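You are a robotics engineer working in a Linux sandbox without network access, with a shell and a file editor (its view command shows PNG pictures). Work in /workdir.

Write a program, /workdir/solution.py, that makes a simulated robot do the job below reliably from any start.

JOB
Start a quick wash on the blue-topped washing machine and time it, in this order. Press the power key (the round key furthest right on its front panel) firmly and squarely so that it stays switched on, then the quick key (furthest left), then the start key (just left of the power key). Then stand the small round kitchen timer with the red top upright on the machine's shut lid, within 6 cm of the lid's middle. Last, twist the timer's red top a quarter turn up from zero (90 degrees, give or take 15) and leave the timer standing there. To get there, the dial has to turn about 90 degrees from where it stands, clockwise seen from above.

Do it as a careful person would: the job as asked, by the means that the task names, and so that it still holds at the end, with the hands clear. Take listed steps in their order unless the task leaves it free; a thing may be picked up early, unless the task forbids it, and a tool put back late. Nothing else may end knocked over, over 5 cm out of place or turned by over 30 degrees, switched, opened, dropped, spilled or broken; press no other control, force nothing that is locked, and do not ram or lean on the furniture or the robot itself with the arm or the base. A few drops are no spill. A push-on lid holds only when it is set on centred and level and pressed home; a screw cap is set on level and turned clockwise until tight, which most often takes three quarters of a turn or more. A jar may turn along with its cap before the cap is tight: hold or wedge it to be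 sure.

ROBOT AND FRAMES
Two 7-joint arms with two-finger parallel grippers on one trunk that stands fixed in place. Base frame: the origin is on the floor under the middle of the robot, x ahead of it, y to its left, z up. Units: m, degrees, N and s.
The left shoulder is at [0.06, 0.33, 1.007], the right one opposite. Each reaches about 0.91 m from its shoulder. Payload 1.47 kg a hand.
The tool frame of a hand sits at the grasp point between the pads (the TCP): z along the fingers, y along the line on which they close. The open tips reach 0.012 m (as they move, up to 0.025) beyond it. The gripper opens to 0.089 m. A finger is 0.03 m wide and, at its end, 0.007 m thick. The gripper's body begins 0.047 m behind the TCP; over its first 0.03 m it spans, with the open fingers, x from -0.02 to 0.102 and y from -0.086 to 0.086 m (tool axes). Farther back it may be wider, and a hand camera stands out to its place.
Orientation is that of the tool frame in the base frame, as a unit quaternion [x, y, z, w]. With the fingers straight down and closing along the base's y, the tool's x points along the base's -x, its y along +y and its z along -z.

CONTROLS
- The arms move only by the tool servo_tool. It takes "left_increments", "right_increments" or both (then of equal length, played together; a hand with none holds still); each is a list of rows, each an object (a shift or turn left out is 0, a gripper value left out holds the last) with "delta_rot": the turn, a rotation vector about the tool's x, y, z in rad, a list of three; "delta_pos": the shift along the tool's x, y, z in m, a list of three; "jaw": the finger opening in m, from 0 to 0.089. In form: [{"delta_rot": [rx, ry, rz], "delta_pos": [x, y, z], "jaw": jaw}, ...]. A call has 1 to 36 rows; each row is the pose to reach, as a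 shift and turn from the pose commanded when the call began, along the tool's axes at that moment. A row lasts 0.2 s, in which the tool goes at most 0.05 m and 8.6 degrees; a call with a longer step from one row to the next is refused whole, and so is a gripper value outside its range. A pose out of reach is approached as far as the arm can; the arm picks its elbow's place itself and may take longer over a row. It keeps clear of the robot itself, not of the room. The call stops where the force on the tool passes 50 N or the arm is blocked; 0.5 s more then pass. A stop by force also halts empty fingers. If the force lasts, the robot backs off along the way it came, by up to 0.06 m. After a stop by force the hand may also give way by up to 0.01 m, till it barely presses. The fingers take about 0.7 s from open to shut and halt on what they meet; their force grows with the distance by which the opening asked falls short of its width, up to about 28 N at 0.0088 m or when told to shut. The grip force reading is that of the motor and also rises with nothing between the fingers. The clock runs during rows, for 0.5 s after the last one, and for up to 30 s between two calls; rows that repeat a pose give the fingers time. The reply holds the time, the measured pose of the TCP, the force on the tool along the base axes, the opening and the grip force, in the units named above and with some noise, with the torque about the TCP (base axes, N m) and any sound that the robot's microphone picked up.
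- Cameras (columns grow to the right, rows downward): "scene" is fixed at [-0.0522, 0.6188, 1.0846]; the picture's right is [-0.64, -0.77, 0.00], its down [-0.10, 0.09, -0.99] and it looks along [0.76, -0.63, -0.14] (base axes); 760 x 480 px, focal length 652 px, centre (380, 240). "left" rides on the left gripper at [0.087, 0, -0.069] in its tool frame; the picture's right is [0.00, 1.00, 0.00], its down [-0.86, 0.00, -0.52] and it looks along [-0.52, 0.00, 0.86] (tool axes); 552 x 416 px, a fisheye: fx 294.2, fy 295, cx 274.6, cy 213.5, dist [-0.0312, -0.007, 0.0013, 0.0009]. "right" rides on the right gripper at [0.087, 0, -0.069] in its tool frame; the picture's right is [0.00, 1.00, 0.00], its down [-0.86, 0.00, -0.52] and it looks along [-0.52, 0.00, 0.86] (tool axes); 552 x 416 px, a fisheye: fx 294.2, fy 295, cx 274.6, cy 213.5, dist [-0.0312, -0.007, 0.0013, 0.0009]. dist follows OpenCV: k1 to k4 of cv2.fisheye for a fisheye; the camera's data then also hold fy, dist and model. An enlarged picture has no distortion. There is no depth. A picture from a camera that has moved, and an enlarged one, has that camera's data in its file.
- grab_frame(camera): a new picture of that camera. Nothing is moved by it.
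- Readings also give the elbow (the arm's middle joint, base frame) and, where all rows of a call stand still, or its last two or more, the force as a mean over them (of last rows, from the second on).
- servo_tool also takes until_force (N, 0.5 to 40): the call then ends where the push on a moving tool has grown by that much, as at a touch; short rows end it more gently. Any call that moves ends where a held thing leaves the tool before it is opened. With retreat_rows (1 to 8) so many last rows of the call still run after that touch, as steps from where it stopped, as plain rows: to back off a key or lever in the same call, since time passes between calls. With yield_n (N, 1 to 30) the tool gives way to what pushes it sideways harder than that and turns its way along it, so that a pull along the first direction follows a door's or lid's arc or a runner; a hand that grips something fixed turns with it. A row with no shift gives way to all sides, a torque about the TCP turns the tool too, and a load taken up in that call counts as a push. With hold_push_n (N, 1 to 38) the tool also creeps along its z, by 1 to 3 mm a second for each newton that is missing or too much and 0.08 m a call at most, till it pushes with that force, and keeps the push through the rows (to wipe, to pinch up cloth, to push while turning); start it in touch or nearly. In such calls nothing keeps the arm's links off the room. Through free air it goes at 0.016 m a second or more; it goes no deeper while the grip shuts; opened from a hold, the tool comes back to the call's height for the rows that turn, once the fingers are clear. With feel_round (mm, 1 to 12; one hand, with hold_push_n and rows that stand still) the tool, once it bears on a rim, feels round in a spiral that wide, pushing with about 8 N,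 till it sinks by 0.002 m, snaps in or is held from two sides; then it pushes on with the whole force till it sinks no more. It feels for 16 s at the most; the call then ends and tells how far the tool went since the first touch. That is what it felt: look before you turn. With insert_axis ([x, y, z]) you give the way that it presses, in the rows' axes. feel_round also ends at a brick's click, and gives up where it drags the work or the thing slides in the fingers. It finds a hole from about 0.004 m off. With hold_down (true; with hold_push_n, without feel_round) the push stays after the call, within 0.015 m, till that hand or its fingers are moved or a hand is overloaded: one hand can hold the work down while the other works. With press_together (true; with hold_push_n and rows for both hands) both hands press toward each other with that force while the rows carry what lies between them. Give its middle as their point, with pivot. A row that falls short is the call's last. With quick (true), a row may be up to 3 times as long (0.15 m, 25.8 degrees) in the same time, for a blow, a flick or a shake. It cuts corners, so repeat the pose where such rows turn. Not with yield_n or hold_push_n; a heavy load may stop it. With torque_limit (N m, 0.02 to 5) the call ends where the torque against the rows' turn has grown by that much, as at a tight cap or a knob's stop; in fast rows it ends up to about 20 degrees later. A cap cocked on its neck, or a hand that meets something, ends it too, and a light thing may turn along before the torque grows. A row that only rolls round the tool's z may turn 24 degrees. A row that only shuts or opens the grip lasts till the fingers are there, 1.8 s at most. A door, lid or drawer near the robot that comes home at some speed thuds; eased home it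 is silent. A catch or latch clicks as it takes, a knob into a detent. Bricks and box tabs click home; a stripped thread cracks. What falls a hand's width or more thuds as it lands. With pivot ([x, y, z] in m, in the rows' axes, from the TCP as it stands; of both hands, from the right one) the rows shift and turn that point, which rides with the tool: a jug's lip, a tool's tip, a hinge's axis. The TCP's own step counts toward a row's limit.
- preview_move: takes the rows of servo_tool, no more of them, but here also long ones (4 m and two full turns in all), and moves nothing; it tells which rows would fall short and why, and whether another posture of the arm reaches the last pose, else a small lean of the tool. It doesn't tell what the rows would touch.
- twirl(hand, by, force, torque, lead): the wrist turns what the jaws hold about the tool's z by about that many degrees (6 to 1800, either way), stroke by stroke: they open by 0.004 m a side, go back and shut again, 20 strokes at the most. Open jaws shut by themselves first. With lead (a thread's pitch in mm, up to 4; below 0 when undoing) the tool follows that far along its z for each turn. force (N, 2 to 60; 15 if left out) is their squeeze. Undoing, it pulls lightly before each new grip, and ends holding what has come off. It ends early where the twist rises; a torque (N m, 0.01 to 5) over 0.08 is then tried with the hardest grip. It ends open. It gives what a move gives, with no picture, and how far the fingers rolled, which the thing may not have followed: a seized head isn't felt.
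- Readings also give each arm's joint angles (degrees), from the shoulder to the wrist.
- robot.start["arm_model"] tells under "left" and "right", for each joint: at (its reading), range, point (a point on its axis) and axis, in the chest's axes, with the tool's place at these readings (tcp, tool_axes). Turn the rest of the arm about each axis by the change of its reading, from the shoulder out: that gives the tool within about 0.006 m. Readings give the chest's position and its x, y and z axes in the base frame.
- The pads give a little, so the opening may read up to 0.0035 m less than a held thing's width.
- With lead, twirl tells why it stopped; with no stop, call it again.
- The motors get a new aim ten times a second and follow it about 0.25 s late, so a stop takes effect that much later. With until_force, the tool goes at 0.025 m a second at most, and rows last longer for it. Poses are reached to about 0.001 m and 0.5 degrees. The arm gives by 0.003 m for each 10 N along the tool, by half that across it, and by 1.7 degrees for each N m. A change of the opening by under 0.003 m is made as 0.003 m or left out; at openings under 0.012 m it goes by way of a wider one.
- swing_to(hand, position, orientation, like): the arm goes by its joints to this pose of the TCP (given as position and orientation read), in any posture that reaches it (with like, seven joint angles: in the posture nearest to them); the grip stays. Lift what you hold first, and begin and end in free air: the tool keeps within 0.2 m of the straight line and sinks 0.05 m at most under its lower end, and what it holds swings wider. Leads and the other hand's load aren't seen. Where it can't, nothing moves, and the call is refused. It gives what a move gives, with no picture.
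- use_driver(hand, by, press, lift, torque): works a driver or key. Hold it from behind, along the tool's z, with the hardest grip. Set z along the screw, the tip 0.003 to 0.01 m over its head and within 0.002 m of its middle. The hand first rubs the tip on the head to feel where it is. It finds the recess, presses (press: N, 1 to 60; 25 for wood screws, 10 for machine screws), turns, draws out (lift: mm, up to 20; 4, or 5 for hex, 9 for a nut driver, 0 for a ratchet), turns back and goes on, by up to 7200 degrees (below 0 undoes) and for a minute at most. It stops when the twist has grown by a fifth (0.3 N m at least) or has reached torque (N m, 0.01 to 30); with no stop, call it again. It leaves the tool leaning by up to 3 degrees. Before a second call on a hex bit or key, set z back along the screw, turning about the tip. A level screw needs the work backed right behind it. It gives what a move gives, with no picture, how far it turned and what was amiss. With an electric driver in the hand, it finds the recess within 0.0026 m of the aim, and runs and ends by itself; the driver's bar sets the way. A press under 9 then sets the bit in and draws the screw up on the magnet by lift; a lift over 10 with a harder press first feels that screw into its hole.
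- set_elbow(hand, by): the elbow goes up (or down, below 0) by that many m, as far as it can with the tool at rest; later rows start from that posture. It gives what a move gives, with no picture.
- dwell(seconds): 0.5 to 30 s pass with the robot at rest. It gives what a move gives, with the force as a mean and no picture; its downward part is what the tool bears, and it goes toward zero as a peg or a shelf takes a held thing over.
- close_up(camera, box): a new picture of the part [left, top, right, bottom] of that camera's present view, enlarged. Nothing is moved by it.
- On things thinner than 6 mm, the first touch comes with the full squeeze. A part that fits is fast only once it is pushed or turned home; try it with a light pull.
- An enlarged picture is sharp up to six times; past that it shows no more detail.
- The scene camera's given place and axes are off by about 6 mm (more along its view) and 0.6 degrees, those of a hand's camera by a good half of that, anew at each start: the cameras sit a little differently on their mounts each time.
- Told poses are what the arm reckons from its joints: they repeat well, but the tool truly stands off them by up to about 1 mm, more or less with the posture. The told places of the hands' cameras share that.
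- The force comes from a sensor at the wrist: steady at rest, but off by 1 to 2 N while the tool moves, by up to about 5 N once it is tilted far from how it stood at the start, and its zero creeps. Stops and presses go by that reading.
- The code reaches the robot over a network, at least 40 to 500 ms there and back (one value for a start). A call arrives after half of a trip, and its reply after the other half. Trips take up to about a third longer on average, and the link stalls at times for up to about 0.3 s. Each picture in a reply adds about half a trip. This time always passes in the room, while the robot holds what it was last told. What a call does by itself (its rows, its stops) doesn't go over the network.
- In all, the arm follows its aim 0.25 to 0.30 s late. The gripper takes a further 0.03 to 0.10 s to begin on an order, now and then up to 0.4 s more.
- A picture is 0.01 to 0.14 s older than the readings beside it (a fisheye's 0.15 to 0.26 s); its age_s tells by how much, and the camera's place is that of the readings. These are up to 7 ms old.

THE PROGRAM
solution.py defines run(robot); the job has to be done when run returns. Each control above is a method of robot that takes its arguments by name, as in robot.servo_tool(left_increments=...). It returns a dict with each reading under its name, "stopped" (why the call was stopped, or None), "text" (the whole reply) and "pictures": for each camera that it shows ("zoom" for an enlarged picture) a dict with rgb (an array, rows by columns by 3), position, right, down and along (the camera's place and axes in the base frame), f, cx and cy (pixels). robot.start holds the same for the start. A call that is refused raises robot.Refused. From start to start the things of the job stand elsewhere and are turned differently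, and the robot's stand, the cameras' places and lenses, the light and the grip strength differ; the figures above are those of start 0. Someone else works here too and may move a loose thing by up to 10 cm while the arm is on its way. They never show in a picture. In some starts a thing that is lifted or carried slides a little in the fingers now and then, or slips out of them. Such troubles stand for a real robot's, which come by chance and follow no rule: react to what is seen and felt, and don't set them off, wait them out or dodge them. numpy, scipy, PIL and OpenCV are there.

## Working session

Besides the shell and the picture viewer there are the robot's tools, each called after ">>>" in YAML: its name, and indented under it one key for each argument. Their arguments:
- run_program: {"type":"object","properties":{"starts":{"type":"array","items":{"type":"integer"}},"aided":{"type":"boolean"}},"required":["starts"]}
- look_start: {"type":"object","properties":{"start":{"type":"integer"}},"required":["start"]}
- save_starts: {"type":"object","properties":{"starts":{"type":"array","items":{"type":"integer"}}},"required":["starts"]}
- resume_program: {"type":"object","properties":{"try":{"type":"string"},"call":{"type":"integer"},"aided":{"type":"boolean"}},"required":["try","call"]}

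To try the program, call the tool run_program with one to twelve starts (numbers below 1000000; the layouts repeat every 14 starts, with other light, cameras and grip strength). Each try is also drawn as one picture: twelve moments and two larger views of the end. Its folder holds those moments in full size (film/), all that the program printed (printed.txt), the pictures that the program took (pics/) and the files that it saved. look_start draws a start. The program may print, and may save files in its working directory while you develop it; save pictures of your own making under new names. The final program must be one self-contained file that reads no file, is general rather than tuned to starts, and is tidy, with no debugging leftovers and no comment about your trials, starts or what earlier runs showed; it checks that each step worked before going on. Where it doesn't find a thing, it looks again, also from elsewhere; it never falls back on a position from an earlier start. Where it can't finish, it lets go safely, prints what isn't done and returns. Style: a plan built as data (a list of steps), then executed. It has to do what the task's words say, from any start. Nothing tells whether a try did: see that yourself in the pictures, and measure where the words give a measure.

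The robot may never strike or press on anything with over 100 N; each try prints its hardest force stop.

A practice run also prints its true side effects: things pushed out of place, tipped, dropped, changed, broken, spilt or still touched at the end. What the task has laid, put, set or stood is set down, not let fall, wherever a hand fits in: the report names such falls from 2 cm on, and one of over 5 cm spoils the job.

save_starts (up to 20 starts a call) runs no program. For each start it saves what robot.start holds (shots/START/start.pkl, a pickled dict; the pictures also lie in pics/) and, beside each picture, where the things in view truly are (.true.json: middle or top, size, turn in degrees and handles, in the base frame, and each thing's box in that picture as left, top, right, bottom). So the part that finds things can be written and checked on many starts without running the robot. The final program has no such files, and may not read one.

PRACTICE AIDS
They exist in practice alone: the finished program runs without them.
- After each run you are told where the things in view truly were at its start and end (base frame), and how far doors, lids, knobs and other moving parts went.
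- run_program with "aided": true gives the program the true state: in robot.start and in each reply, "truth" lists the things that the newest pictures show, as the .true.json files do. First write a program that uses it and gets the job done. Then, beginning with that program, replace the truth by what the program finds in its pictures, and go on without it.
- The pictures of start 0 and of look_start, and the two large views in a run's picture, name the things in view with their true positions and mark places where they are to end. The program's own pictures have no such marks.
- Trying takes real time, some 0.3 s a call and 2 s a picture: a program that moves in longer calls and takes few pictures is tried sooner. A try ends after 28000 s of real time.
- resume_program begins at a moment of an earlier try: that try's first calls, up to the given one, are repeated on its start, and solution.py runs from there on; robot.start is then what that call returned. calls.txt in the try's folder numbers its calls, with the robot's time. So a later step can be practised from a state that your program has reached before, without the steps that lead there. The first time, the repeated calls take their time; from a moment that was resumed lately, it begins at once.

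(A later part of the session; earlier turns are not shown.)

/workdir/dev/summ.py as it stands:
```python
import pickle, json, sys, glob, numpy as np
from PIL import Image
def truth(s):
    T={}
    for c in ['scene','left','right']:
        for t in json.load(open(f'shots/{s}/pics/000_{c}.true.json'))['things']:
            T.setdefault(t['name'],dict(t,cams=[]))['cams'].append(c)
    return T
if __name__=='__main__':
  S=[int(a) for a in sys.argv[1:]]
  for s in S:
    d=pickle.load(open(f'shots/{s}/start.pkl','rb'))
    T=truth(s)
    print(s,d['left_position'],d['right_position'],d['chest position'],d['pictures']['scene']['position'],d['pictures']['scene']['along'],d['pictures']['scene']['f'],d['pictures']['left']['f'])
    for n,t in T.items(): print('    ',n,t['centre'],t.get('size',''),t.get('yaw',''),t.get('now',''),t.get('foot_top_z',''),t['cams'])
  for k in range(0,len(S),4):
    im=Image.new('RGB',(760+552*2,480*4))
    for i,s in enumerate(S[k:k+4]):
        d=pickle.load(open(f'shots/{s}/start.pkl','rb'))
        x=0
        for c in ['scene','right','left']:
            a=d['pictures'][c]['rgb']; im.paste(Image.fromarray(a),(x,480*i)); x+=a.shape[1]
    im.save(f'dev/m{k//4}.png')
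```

View /workdir/dev/m0.png

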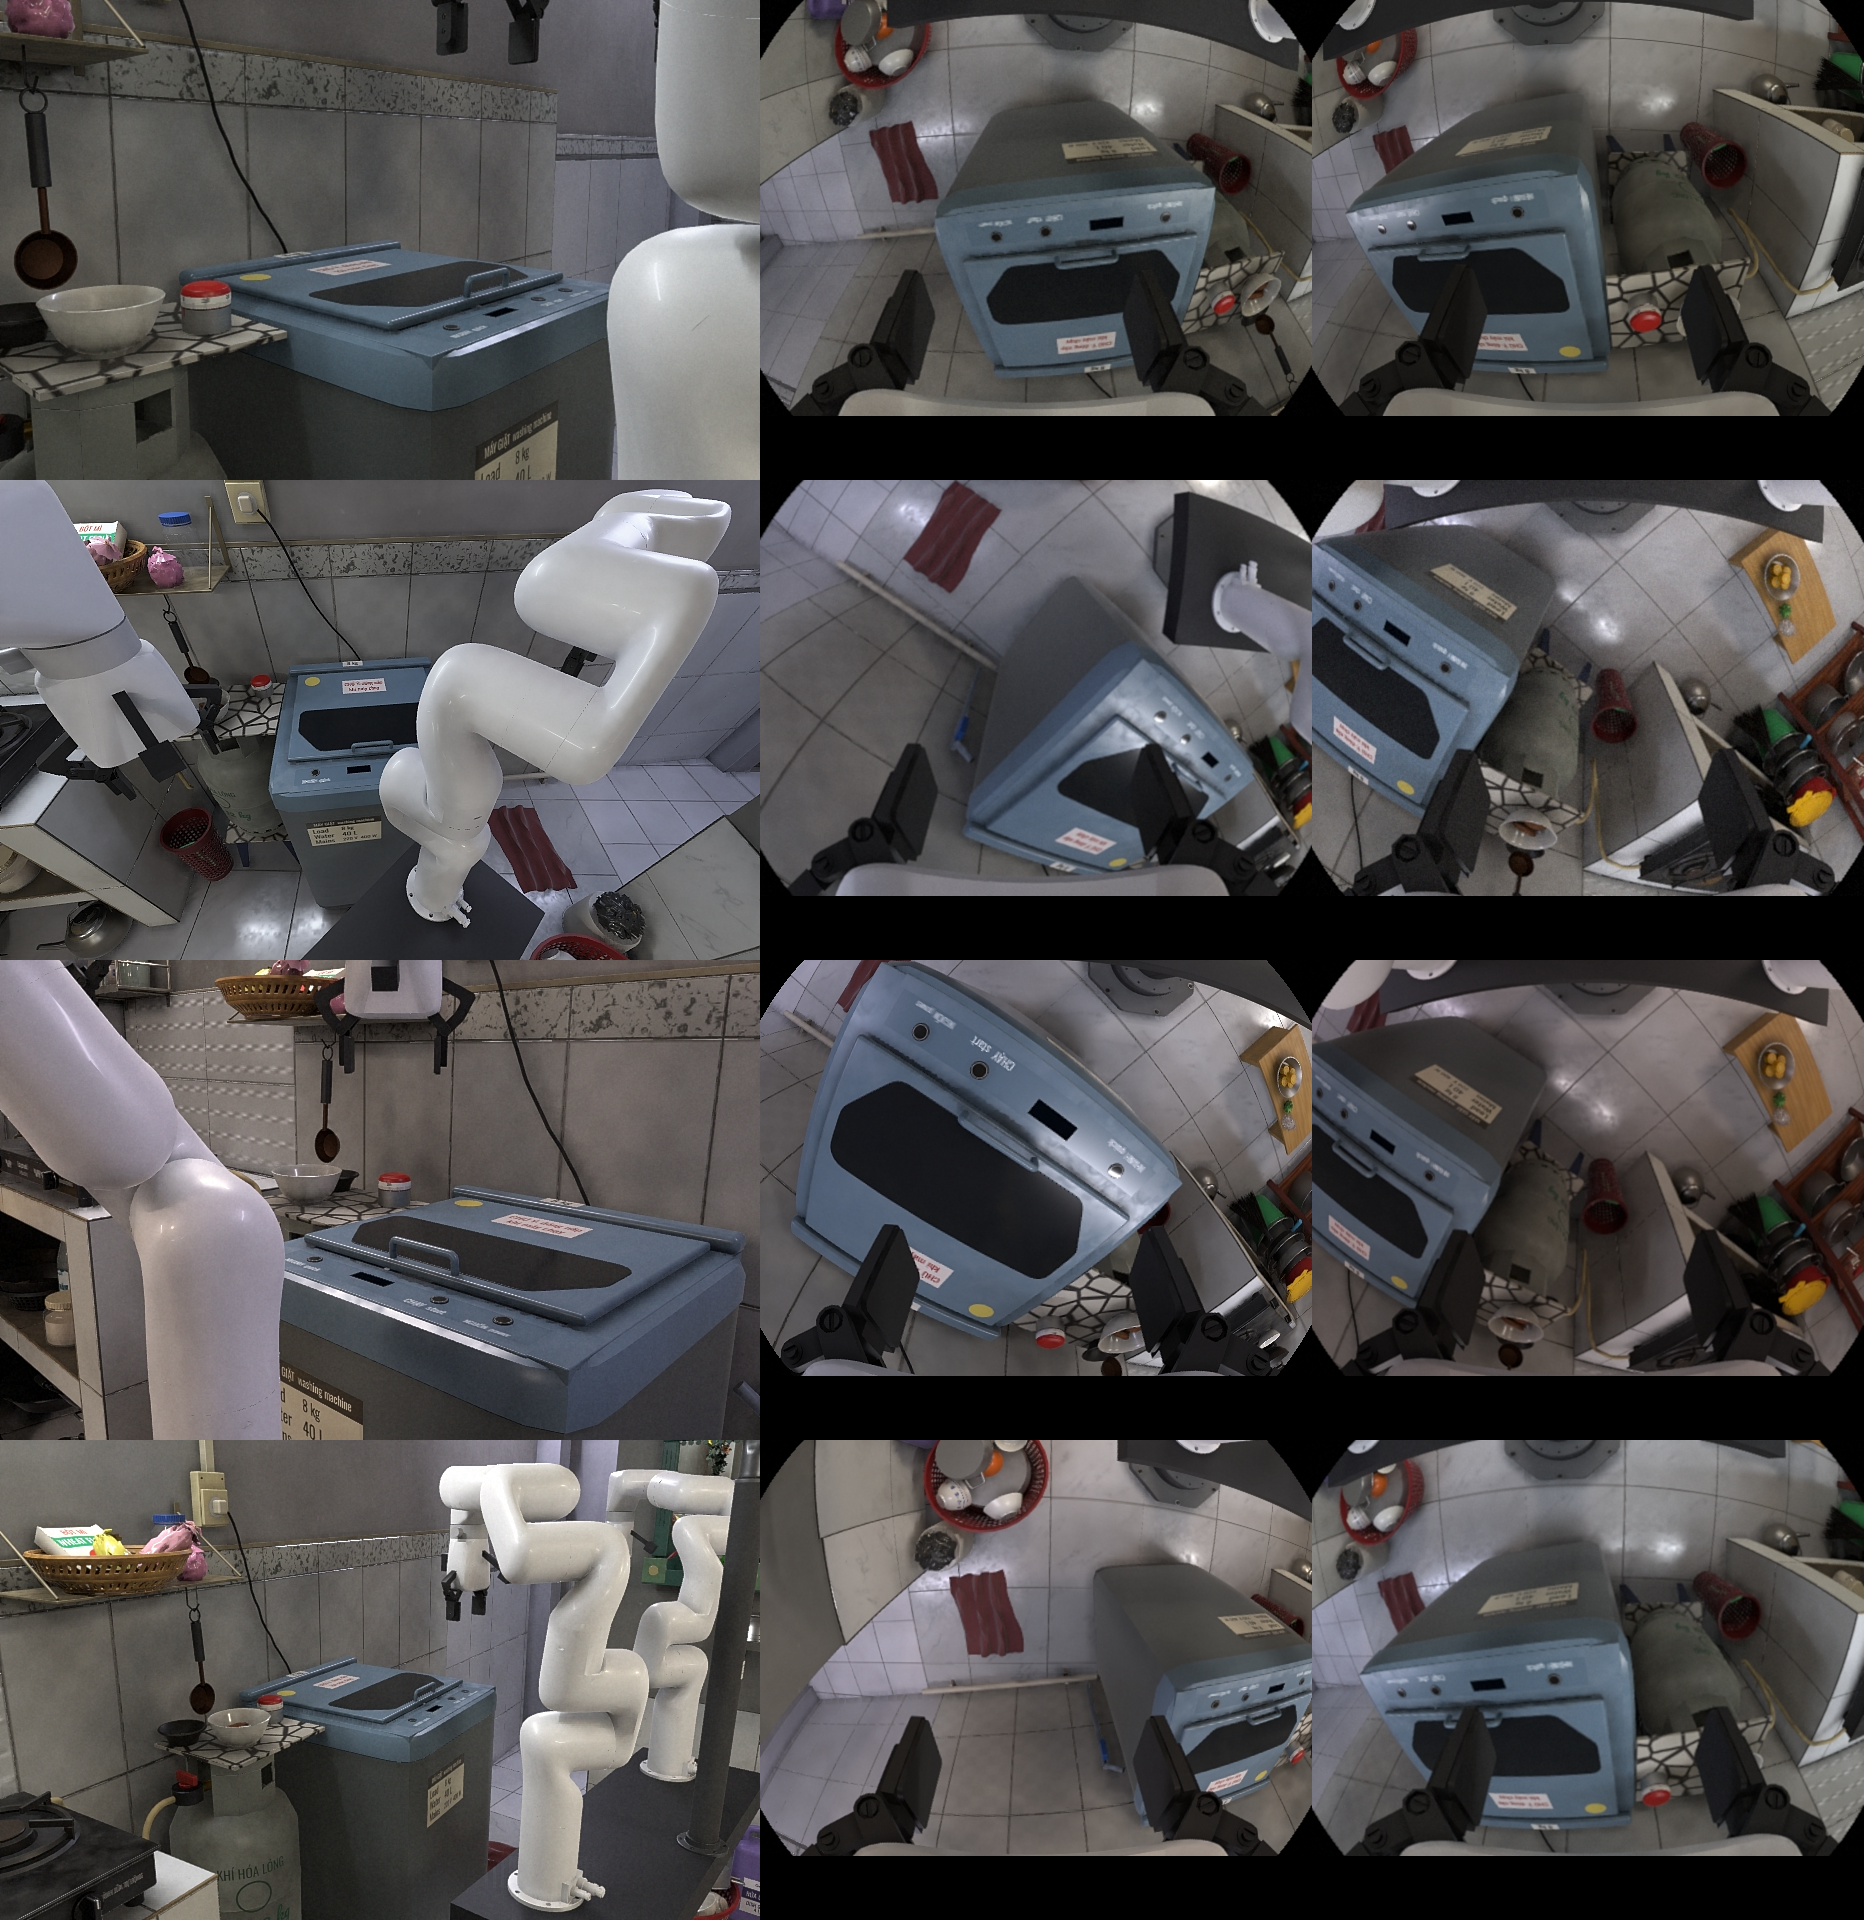

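View /workdir/dev/m1.png

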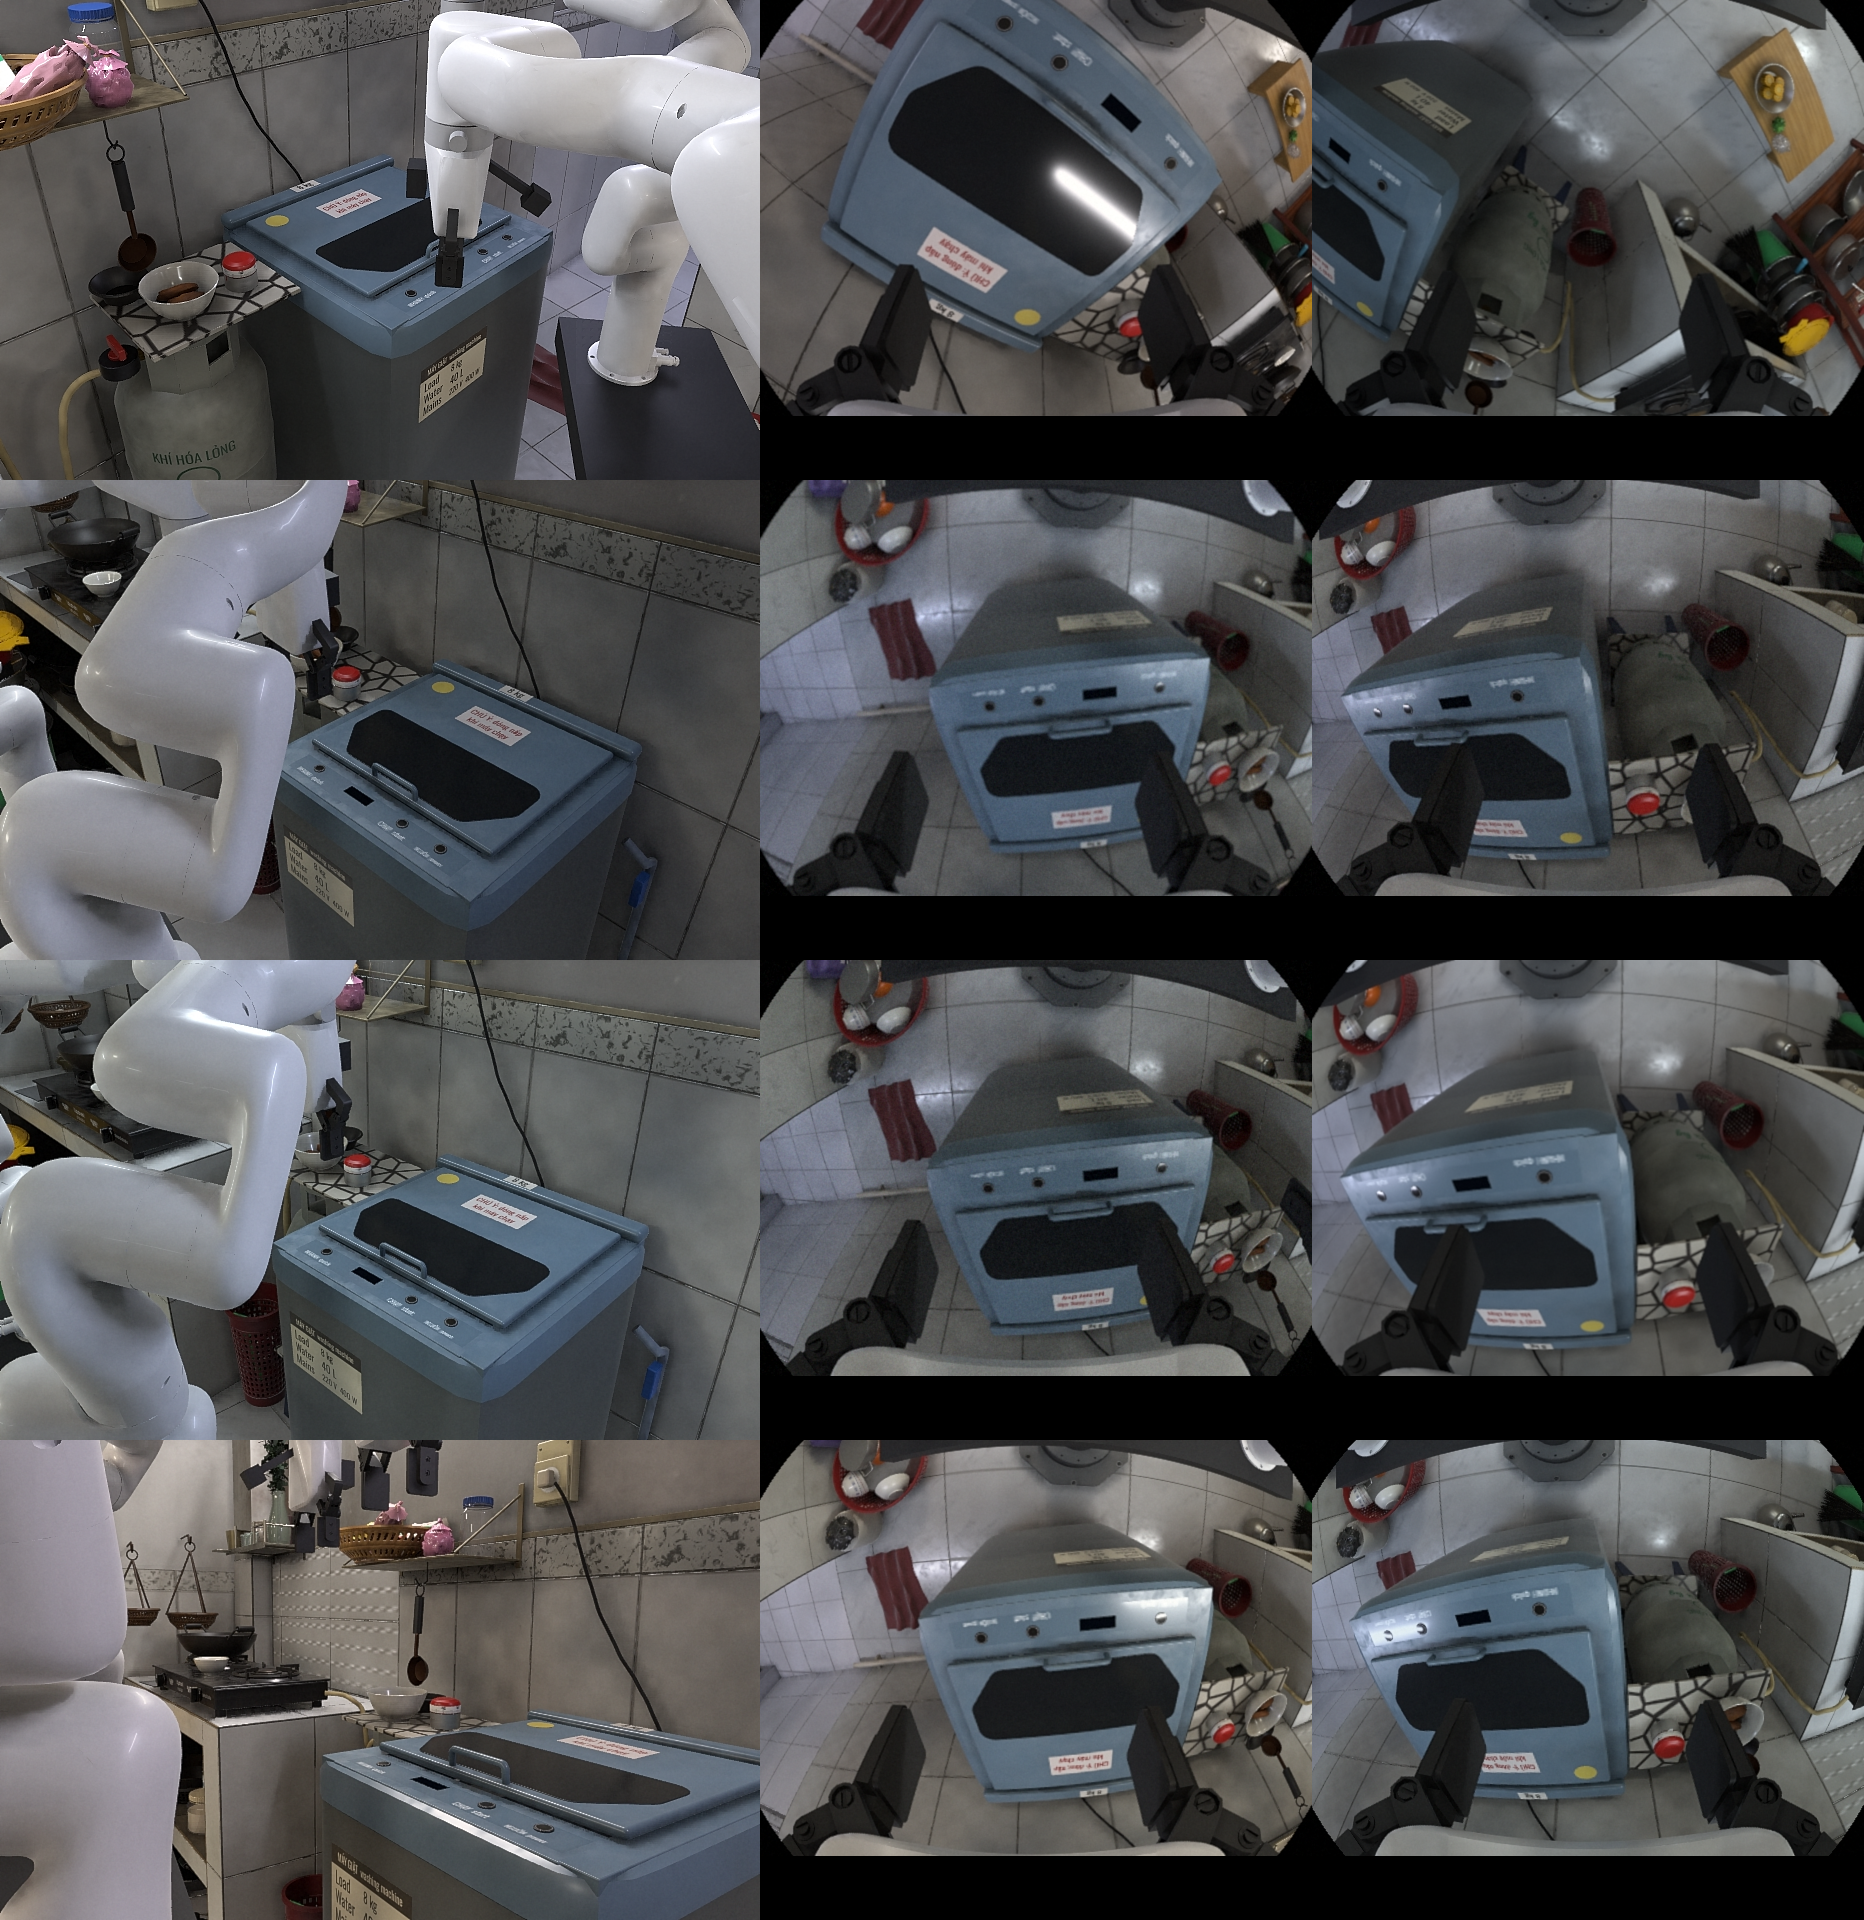

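View /workdir/dev/m2.png

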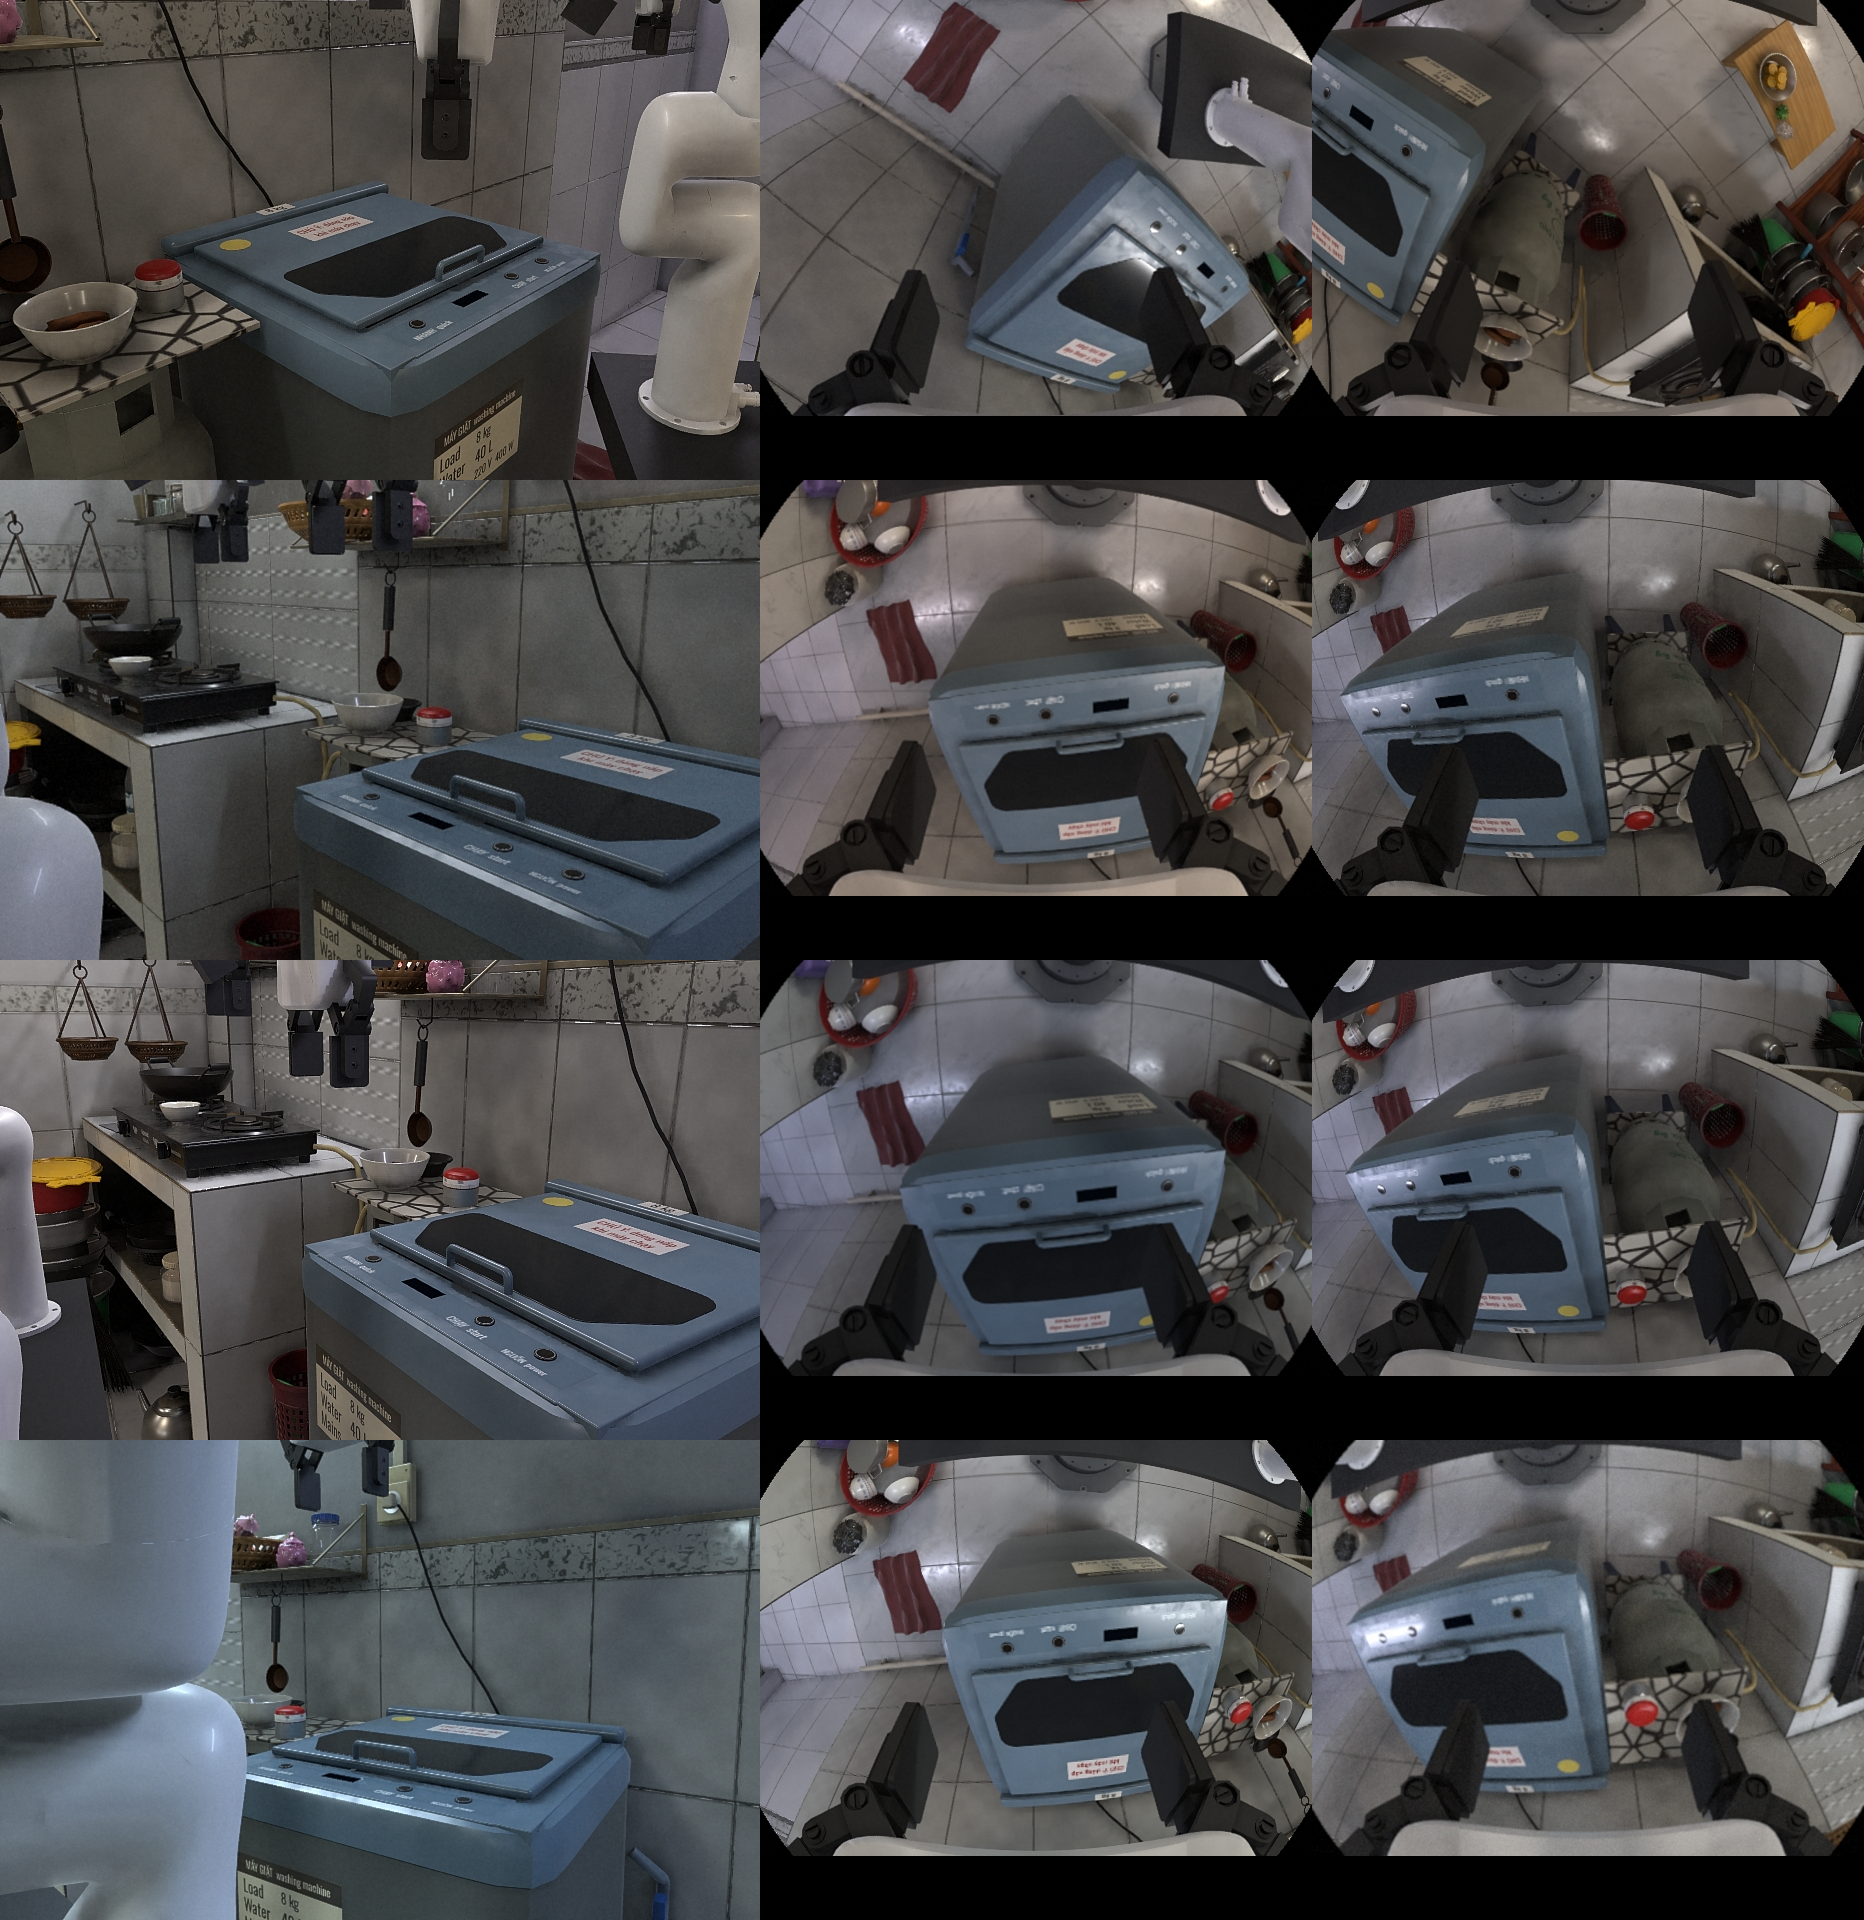

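View /workdir/dev/m3.png

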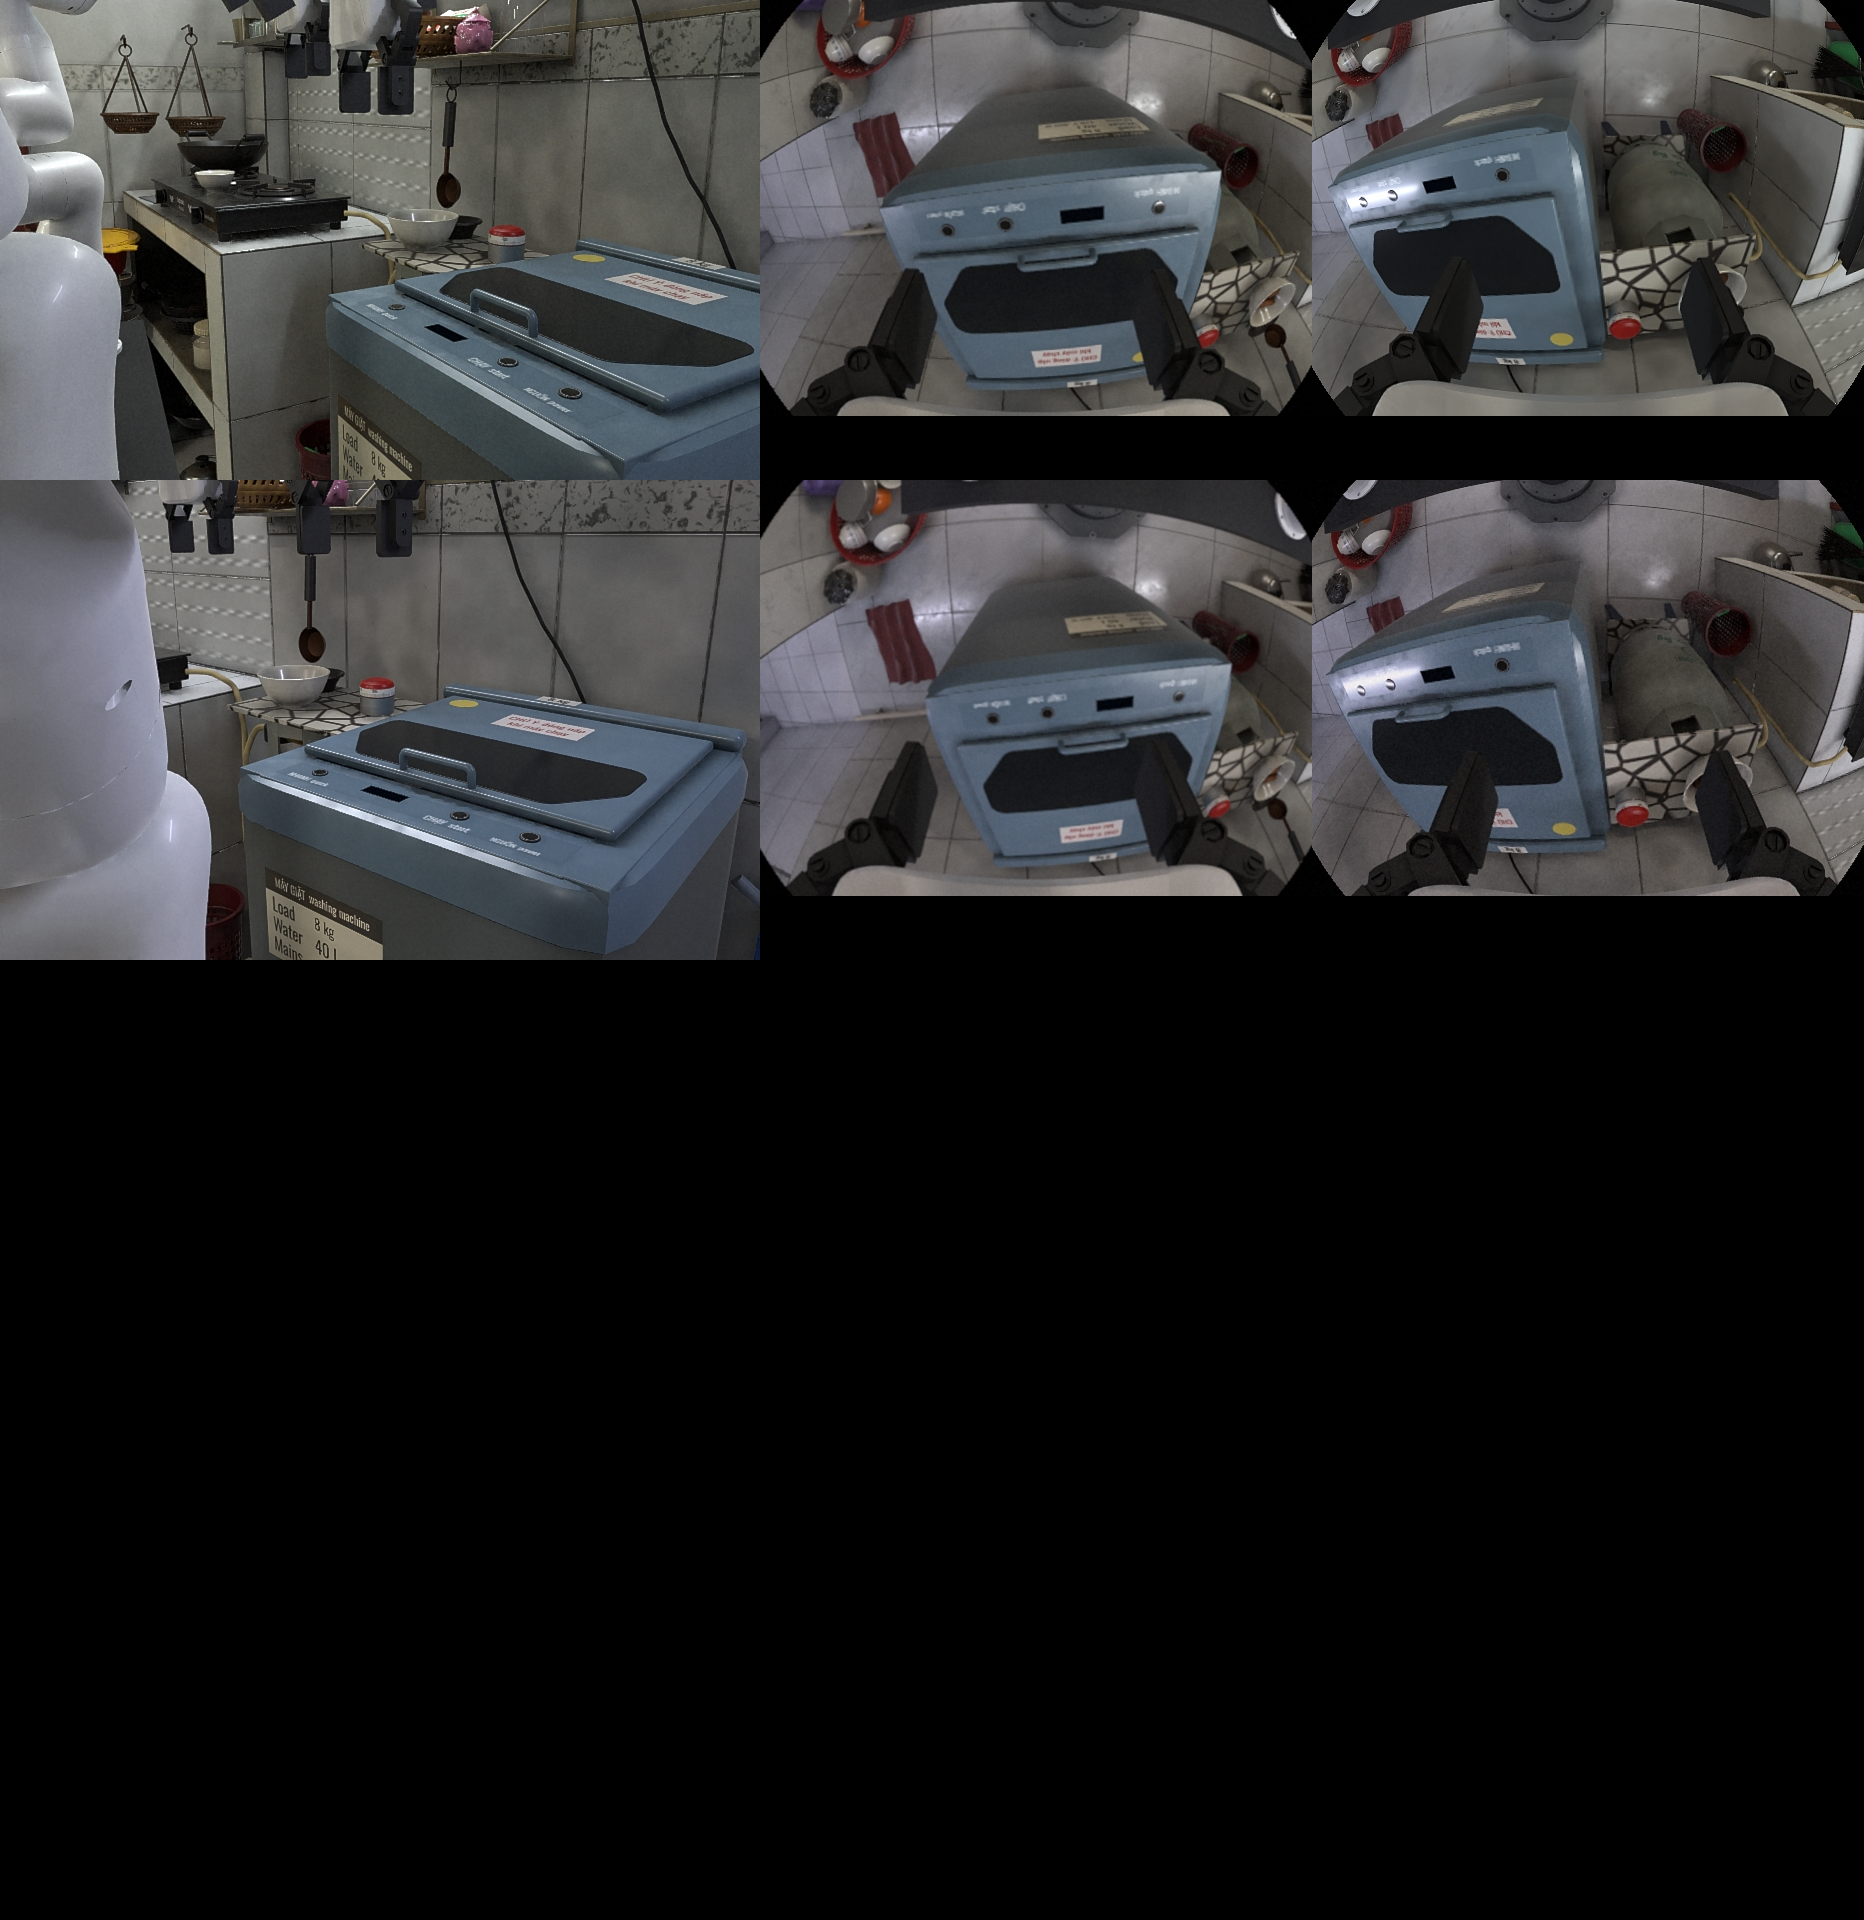

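```bash
cd /workdir; cat > dev/geo.py <<'E'
import pickle, json, numpy as np, cv2, sys
sys.path.insert(0,'/workdir/dev')
from summ import truth
def load(s): return pickle.load(open(f'/workdir/shots/{s}/start.pkl','rb'))
def mframe(s):
    T=truth(s)
    p=np.array(T['washer power key']['centre']);q=np.array(T['washer quick key']['centre'])
    v=(q-p)/np.linalg.norm(q-p); u=np.array([v[1],-v[0],0])
    o=(p+q)/2+u*0.2063; o[2]=0
    return o,np.stack([u,v,[0,0,1]],1)
def project(pic,P):
    d=np.asarray(P)-pic['position']
    x=d@pic['right'];y=d@pic['down'];z=d@pic['along']
    if pic.get('model')=='fisheye':
        r=np.hypot(x,y);th=np.arctan2(r,z);k=pic['dist']
        td=th*(1+k[0]*th**2+k[1]*th**4+k[2]*th**6+k[3]*th**8)
        s=td/np.maximum(r,1e-9)
        return np.stack([pic['cx']+pic['f']*x*s,pic['cy']+pic['fy']*y*s],-1)
    return np.stack([pic['cx']+pic['f']*x/z,pic['cy']+pic.get('fy',pic['f'])*y/z],-1)
def ray(pic,uv):
    x=(uv[0]-pic['cx'])/pic['f'];y=(uv[1]-pic['cy'])/pic.get('fy',pic['f'])
    if pic.get('model')=='fisheye':
        td=np.hypot(x,y);th=td;k=pic['dist']
        for _ in range(10): th=td/(1+k[0]*th**2+k[1]*th**4+k[2]*th**6+k[3]*th**8)
        d=np.array([x/td*np.sin(th),y/td*np.sin(th),np.cos(th)])
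    else: d=np.array([x,y,1.])
    d=d[0]*pic['right']+d[1]*pic['down']+d[2]*pic['along']
    return d/np.linalg.norm(d)
def tri(obs):
    A=np.zeros((3,3));b=np.zeros(3)
    for s,c,uv in obs:
        pic=load(s)['pictures'][c];o,R=mframe(s)
        d=R.T@ray(pic,uv);p=R.T@(pic['position']-o)
        M=np.eye(3)-np.outer(d,d);A+=M;b+=M@p
    return np.linalg.solve(A,b)
def topview(pic,o,R,z,ur=(-.35,.35),vr=(-.35,.7),res=.001):
    U,V=np.meshgrid(np.arange(ur[1],ur[0],-res),np.arange(vr[1],vr[0],-res),indexing='ij')
    P=o+U[...,None]*R[:,0]+V[...,None]*R[:,1];P[...,2]=z
    m=project(pic,P).astype(np.float32)
    return cv2.remap(pic['rgb'],m[...,0],m[...,1],cv2.INTER_CUBIC)
if __name__=='__main__':
    for s in range(14):
        o,R=mframe(s);T=truth(s)
        print(s,'timer',(R.T@(np.array(T['dial']['centre'])-o)).round(3),'Lsh',(R.T@(np.array([.06,.33,0])-o)).round(3)[:2],'Rsh',(R.T@(np.array([.06,-.33,0])-o)).round(3)[:2],
          'reach timer L/R',[round(float(np.linalg.norm(np.array(T['dial']['centre'])[:2]-[.06,y])),3) for y in(.33,-.33)],'lid',[round(float(np.linalg.norm(o[:2]-[.06,y])),3) for y in(.33,-.33)])
    print('shelf front right',tri([(4,'scene',(189,98)),(0,'scene',(146,47)),(8,'scene',(103,43))]))
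    print('shelf back right',tri([(7,'scene',(520,1560-1440)),(10,'scene',(543,996-960)),(1,'scene',(230,565-480))]))
    print('ladle',tri([(4,'scene',(135,250)),(0,'scene',(45,260)),(9,'scene',(388,672-480))]))
    print('plug',tri([(3,'scene',(220,1505-1440)),(7,'scene',(548,1478-1440)),(1,'scene',(245,505-480))]))
    ims=[]
    for s,c in [(2,'right'),(7,'left')]:
        o,R=mframe(s); ims.append(topview(load(s)['pictures'][c],o,R,0.883 if s==2 else .853))
    cv2.imwrite('dev/a.png',np.vstack(ims)[...,::-1])
E
python3 dev/geo.py
```

```text
0 timer [0.043 0.342 0.901] Lsh [-0.609  0.488] Rsh [-0.694 -0.166] reach timer L/R [0.668, 0.895] lid [0.78, 0.714]
1 timer [0.158 0.331 0.901] Lsh [-0.872  0.417] Rsh [-0.469 -0.106] reach timer L/R [1.033, 0.765] lid [0.966, 0.481]
2 timer [0.152 0.332 0.901] Lsh [-0.921  0.424] Rsh [-0.519 -0.099] reach timer L/R [1.077, 0.798] lid [1.014, 0.529]
3 timer [0.106 0.308 0.901] Lsh [-0.658  0.495] Rsh [-0.744 -0.16 ] reach timer L/R [0.787, 0.97] lid [0.824, 0.761]
4 timer [0.051 0.347 0.901] Lsh [-0.921  0.424] Rsh [-0.519 -0.099] reach timer L/R [0.976, 0.724] lid [1.014, 0.529]
5 timer [0.027 0.331 0.901] Lsh [-0.609  0.488] Rsh [-0.694 -0.166] reach timer L/R [0.655, 0.876] lid [0.78, 0.714]
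6 timer [0.056 0.343 0.901] Lsh [-0.609  0.488] Rsh [-0.694 -0.166] reach timer L/R [0.68, 0.907] lid [0.78, 0.714]
7 timer [0.083 0.344 0.901] Lsh [-0.559  0.482] Rsh [-0.645 -0.173] reach timer L/R [0.657, 0.893] lid [0.738, 0.668]
8 timer [0.105 0.338 0.901] Lsh [-0.872  0.417] Rsh [-0.469 -0.106] reach timer L/R [0.98, 0.726] lid [0.966, 0.481]
9 timer [0.09  0.331 0.901] Lsh [-0.609  0.488] Rsh [-0.694 -0.166] reach timer L/R [0.716, 0.929] lid [0.78, 0.714]
10 timer [0.088 0.319 0.901] Lsh [-0.609  0.488] Rsh [-0.694 -0.166] reach timer L/R [0.717, 0.92] lid [0.78, 0.714]
11 timer [0.001 0.336 0.901] Lsh [-0.559  0.482] Rsh [-0.645 -0.173] reach timer L/R [0.578, 0.822] lid [0.738, 0.668]
12 timer [0.116 0.306 0.901] Lsh [-0.553  0.531] Rsh [-0.638 -0.123] reach timer L/R [0.705, 0.867] lid [0.767, 0.65]
13 timer [0.106 0.313 0.901] Lsh [-0.553  0.531] Rsh [-0.638 -0.123] reach timer L/R [0.694, 0.863] lid [0.767, 0.65]
shelf front right [0.08872056 0.3805235  1.20966485]
shelf back right [0.31108223 0.3708223  1.20295368]
ladle [0.12926137 0.50294033 0.94609047]
plug [0.26687718 0.25960693 1.35897143]
```

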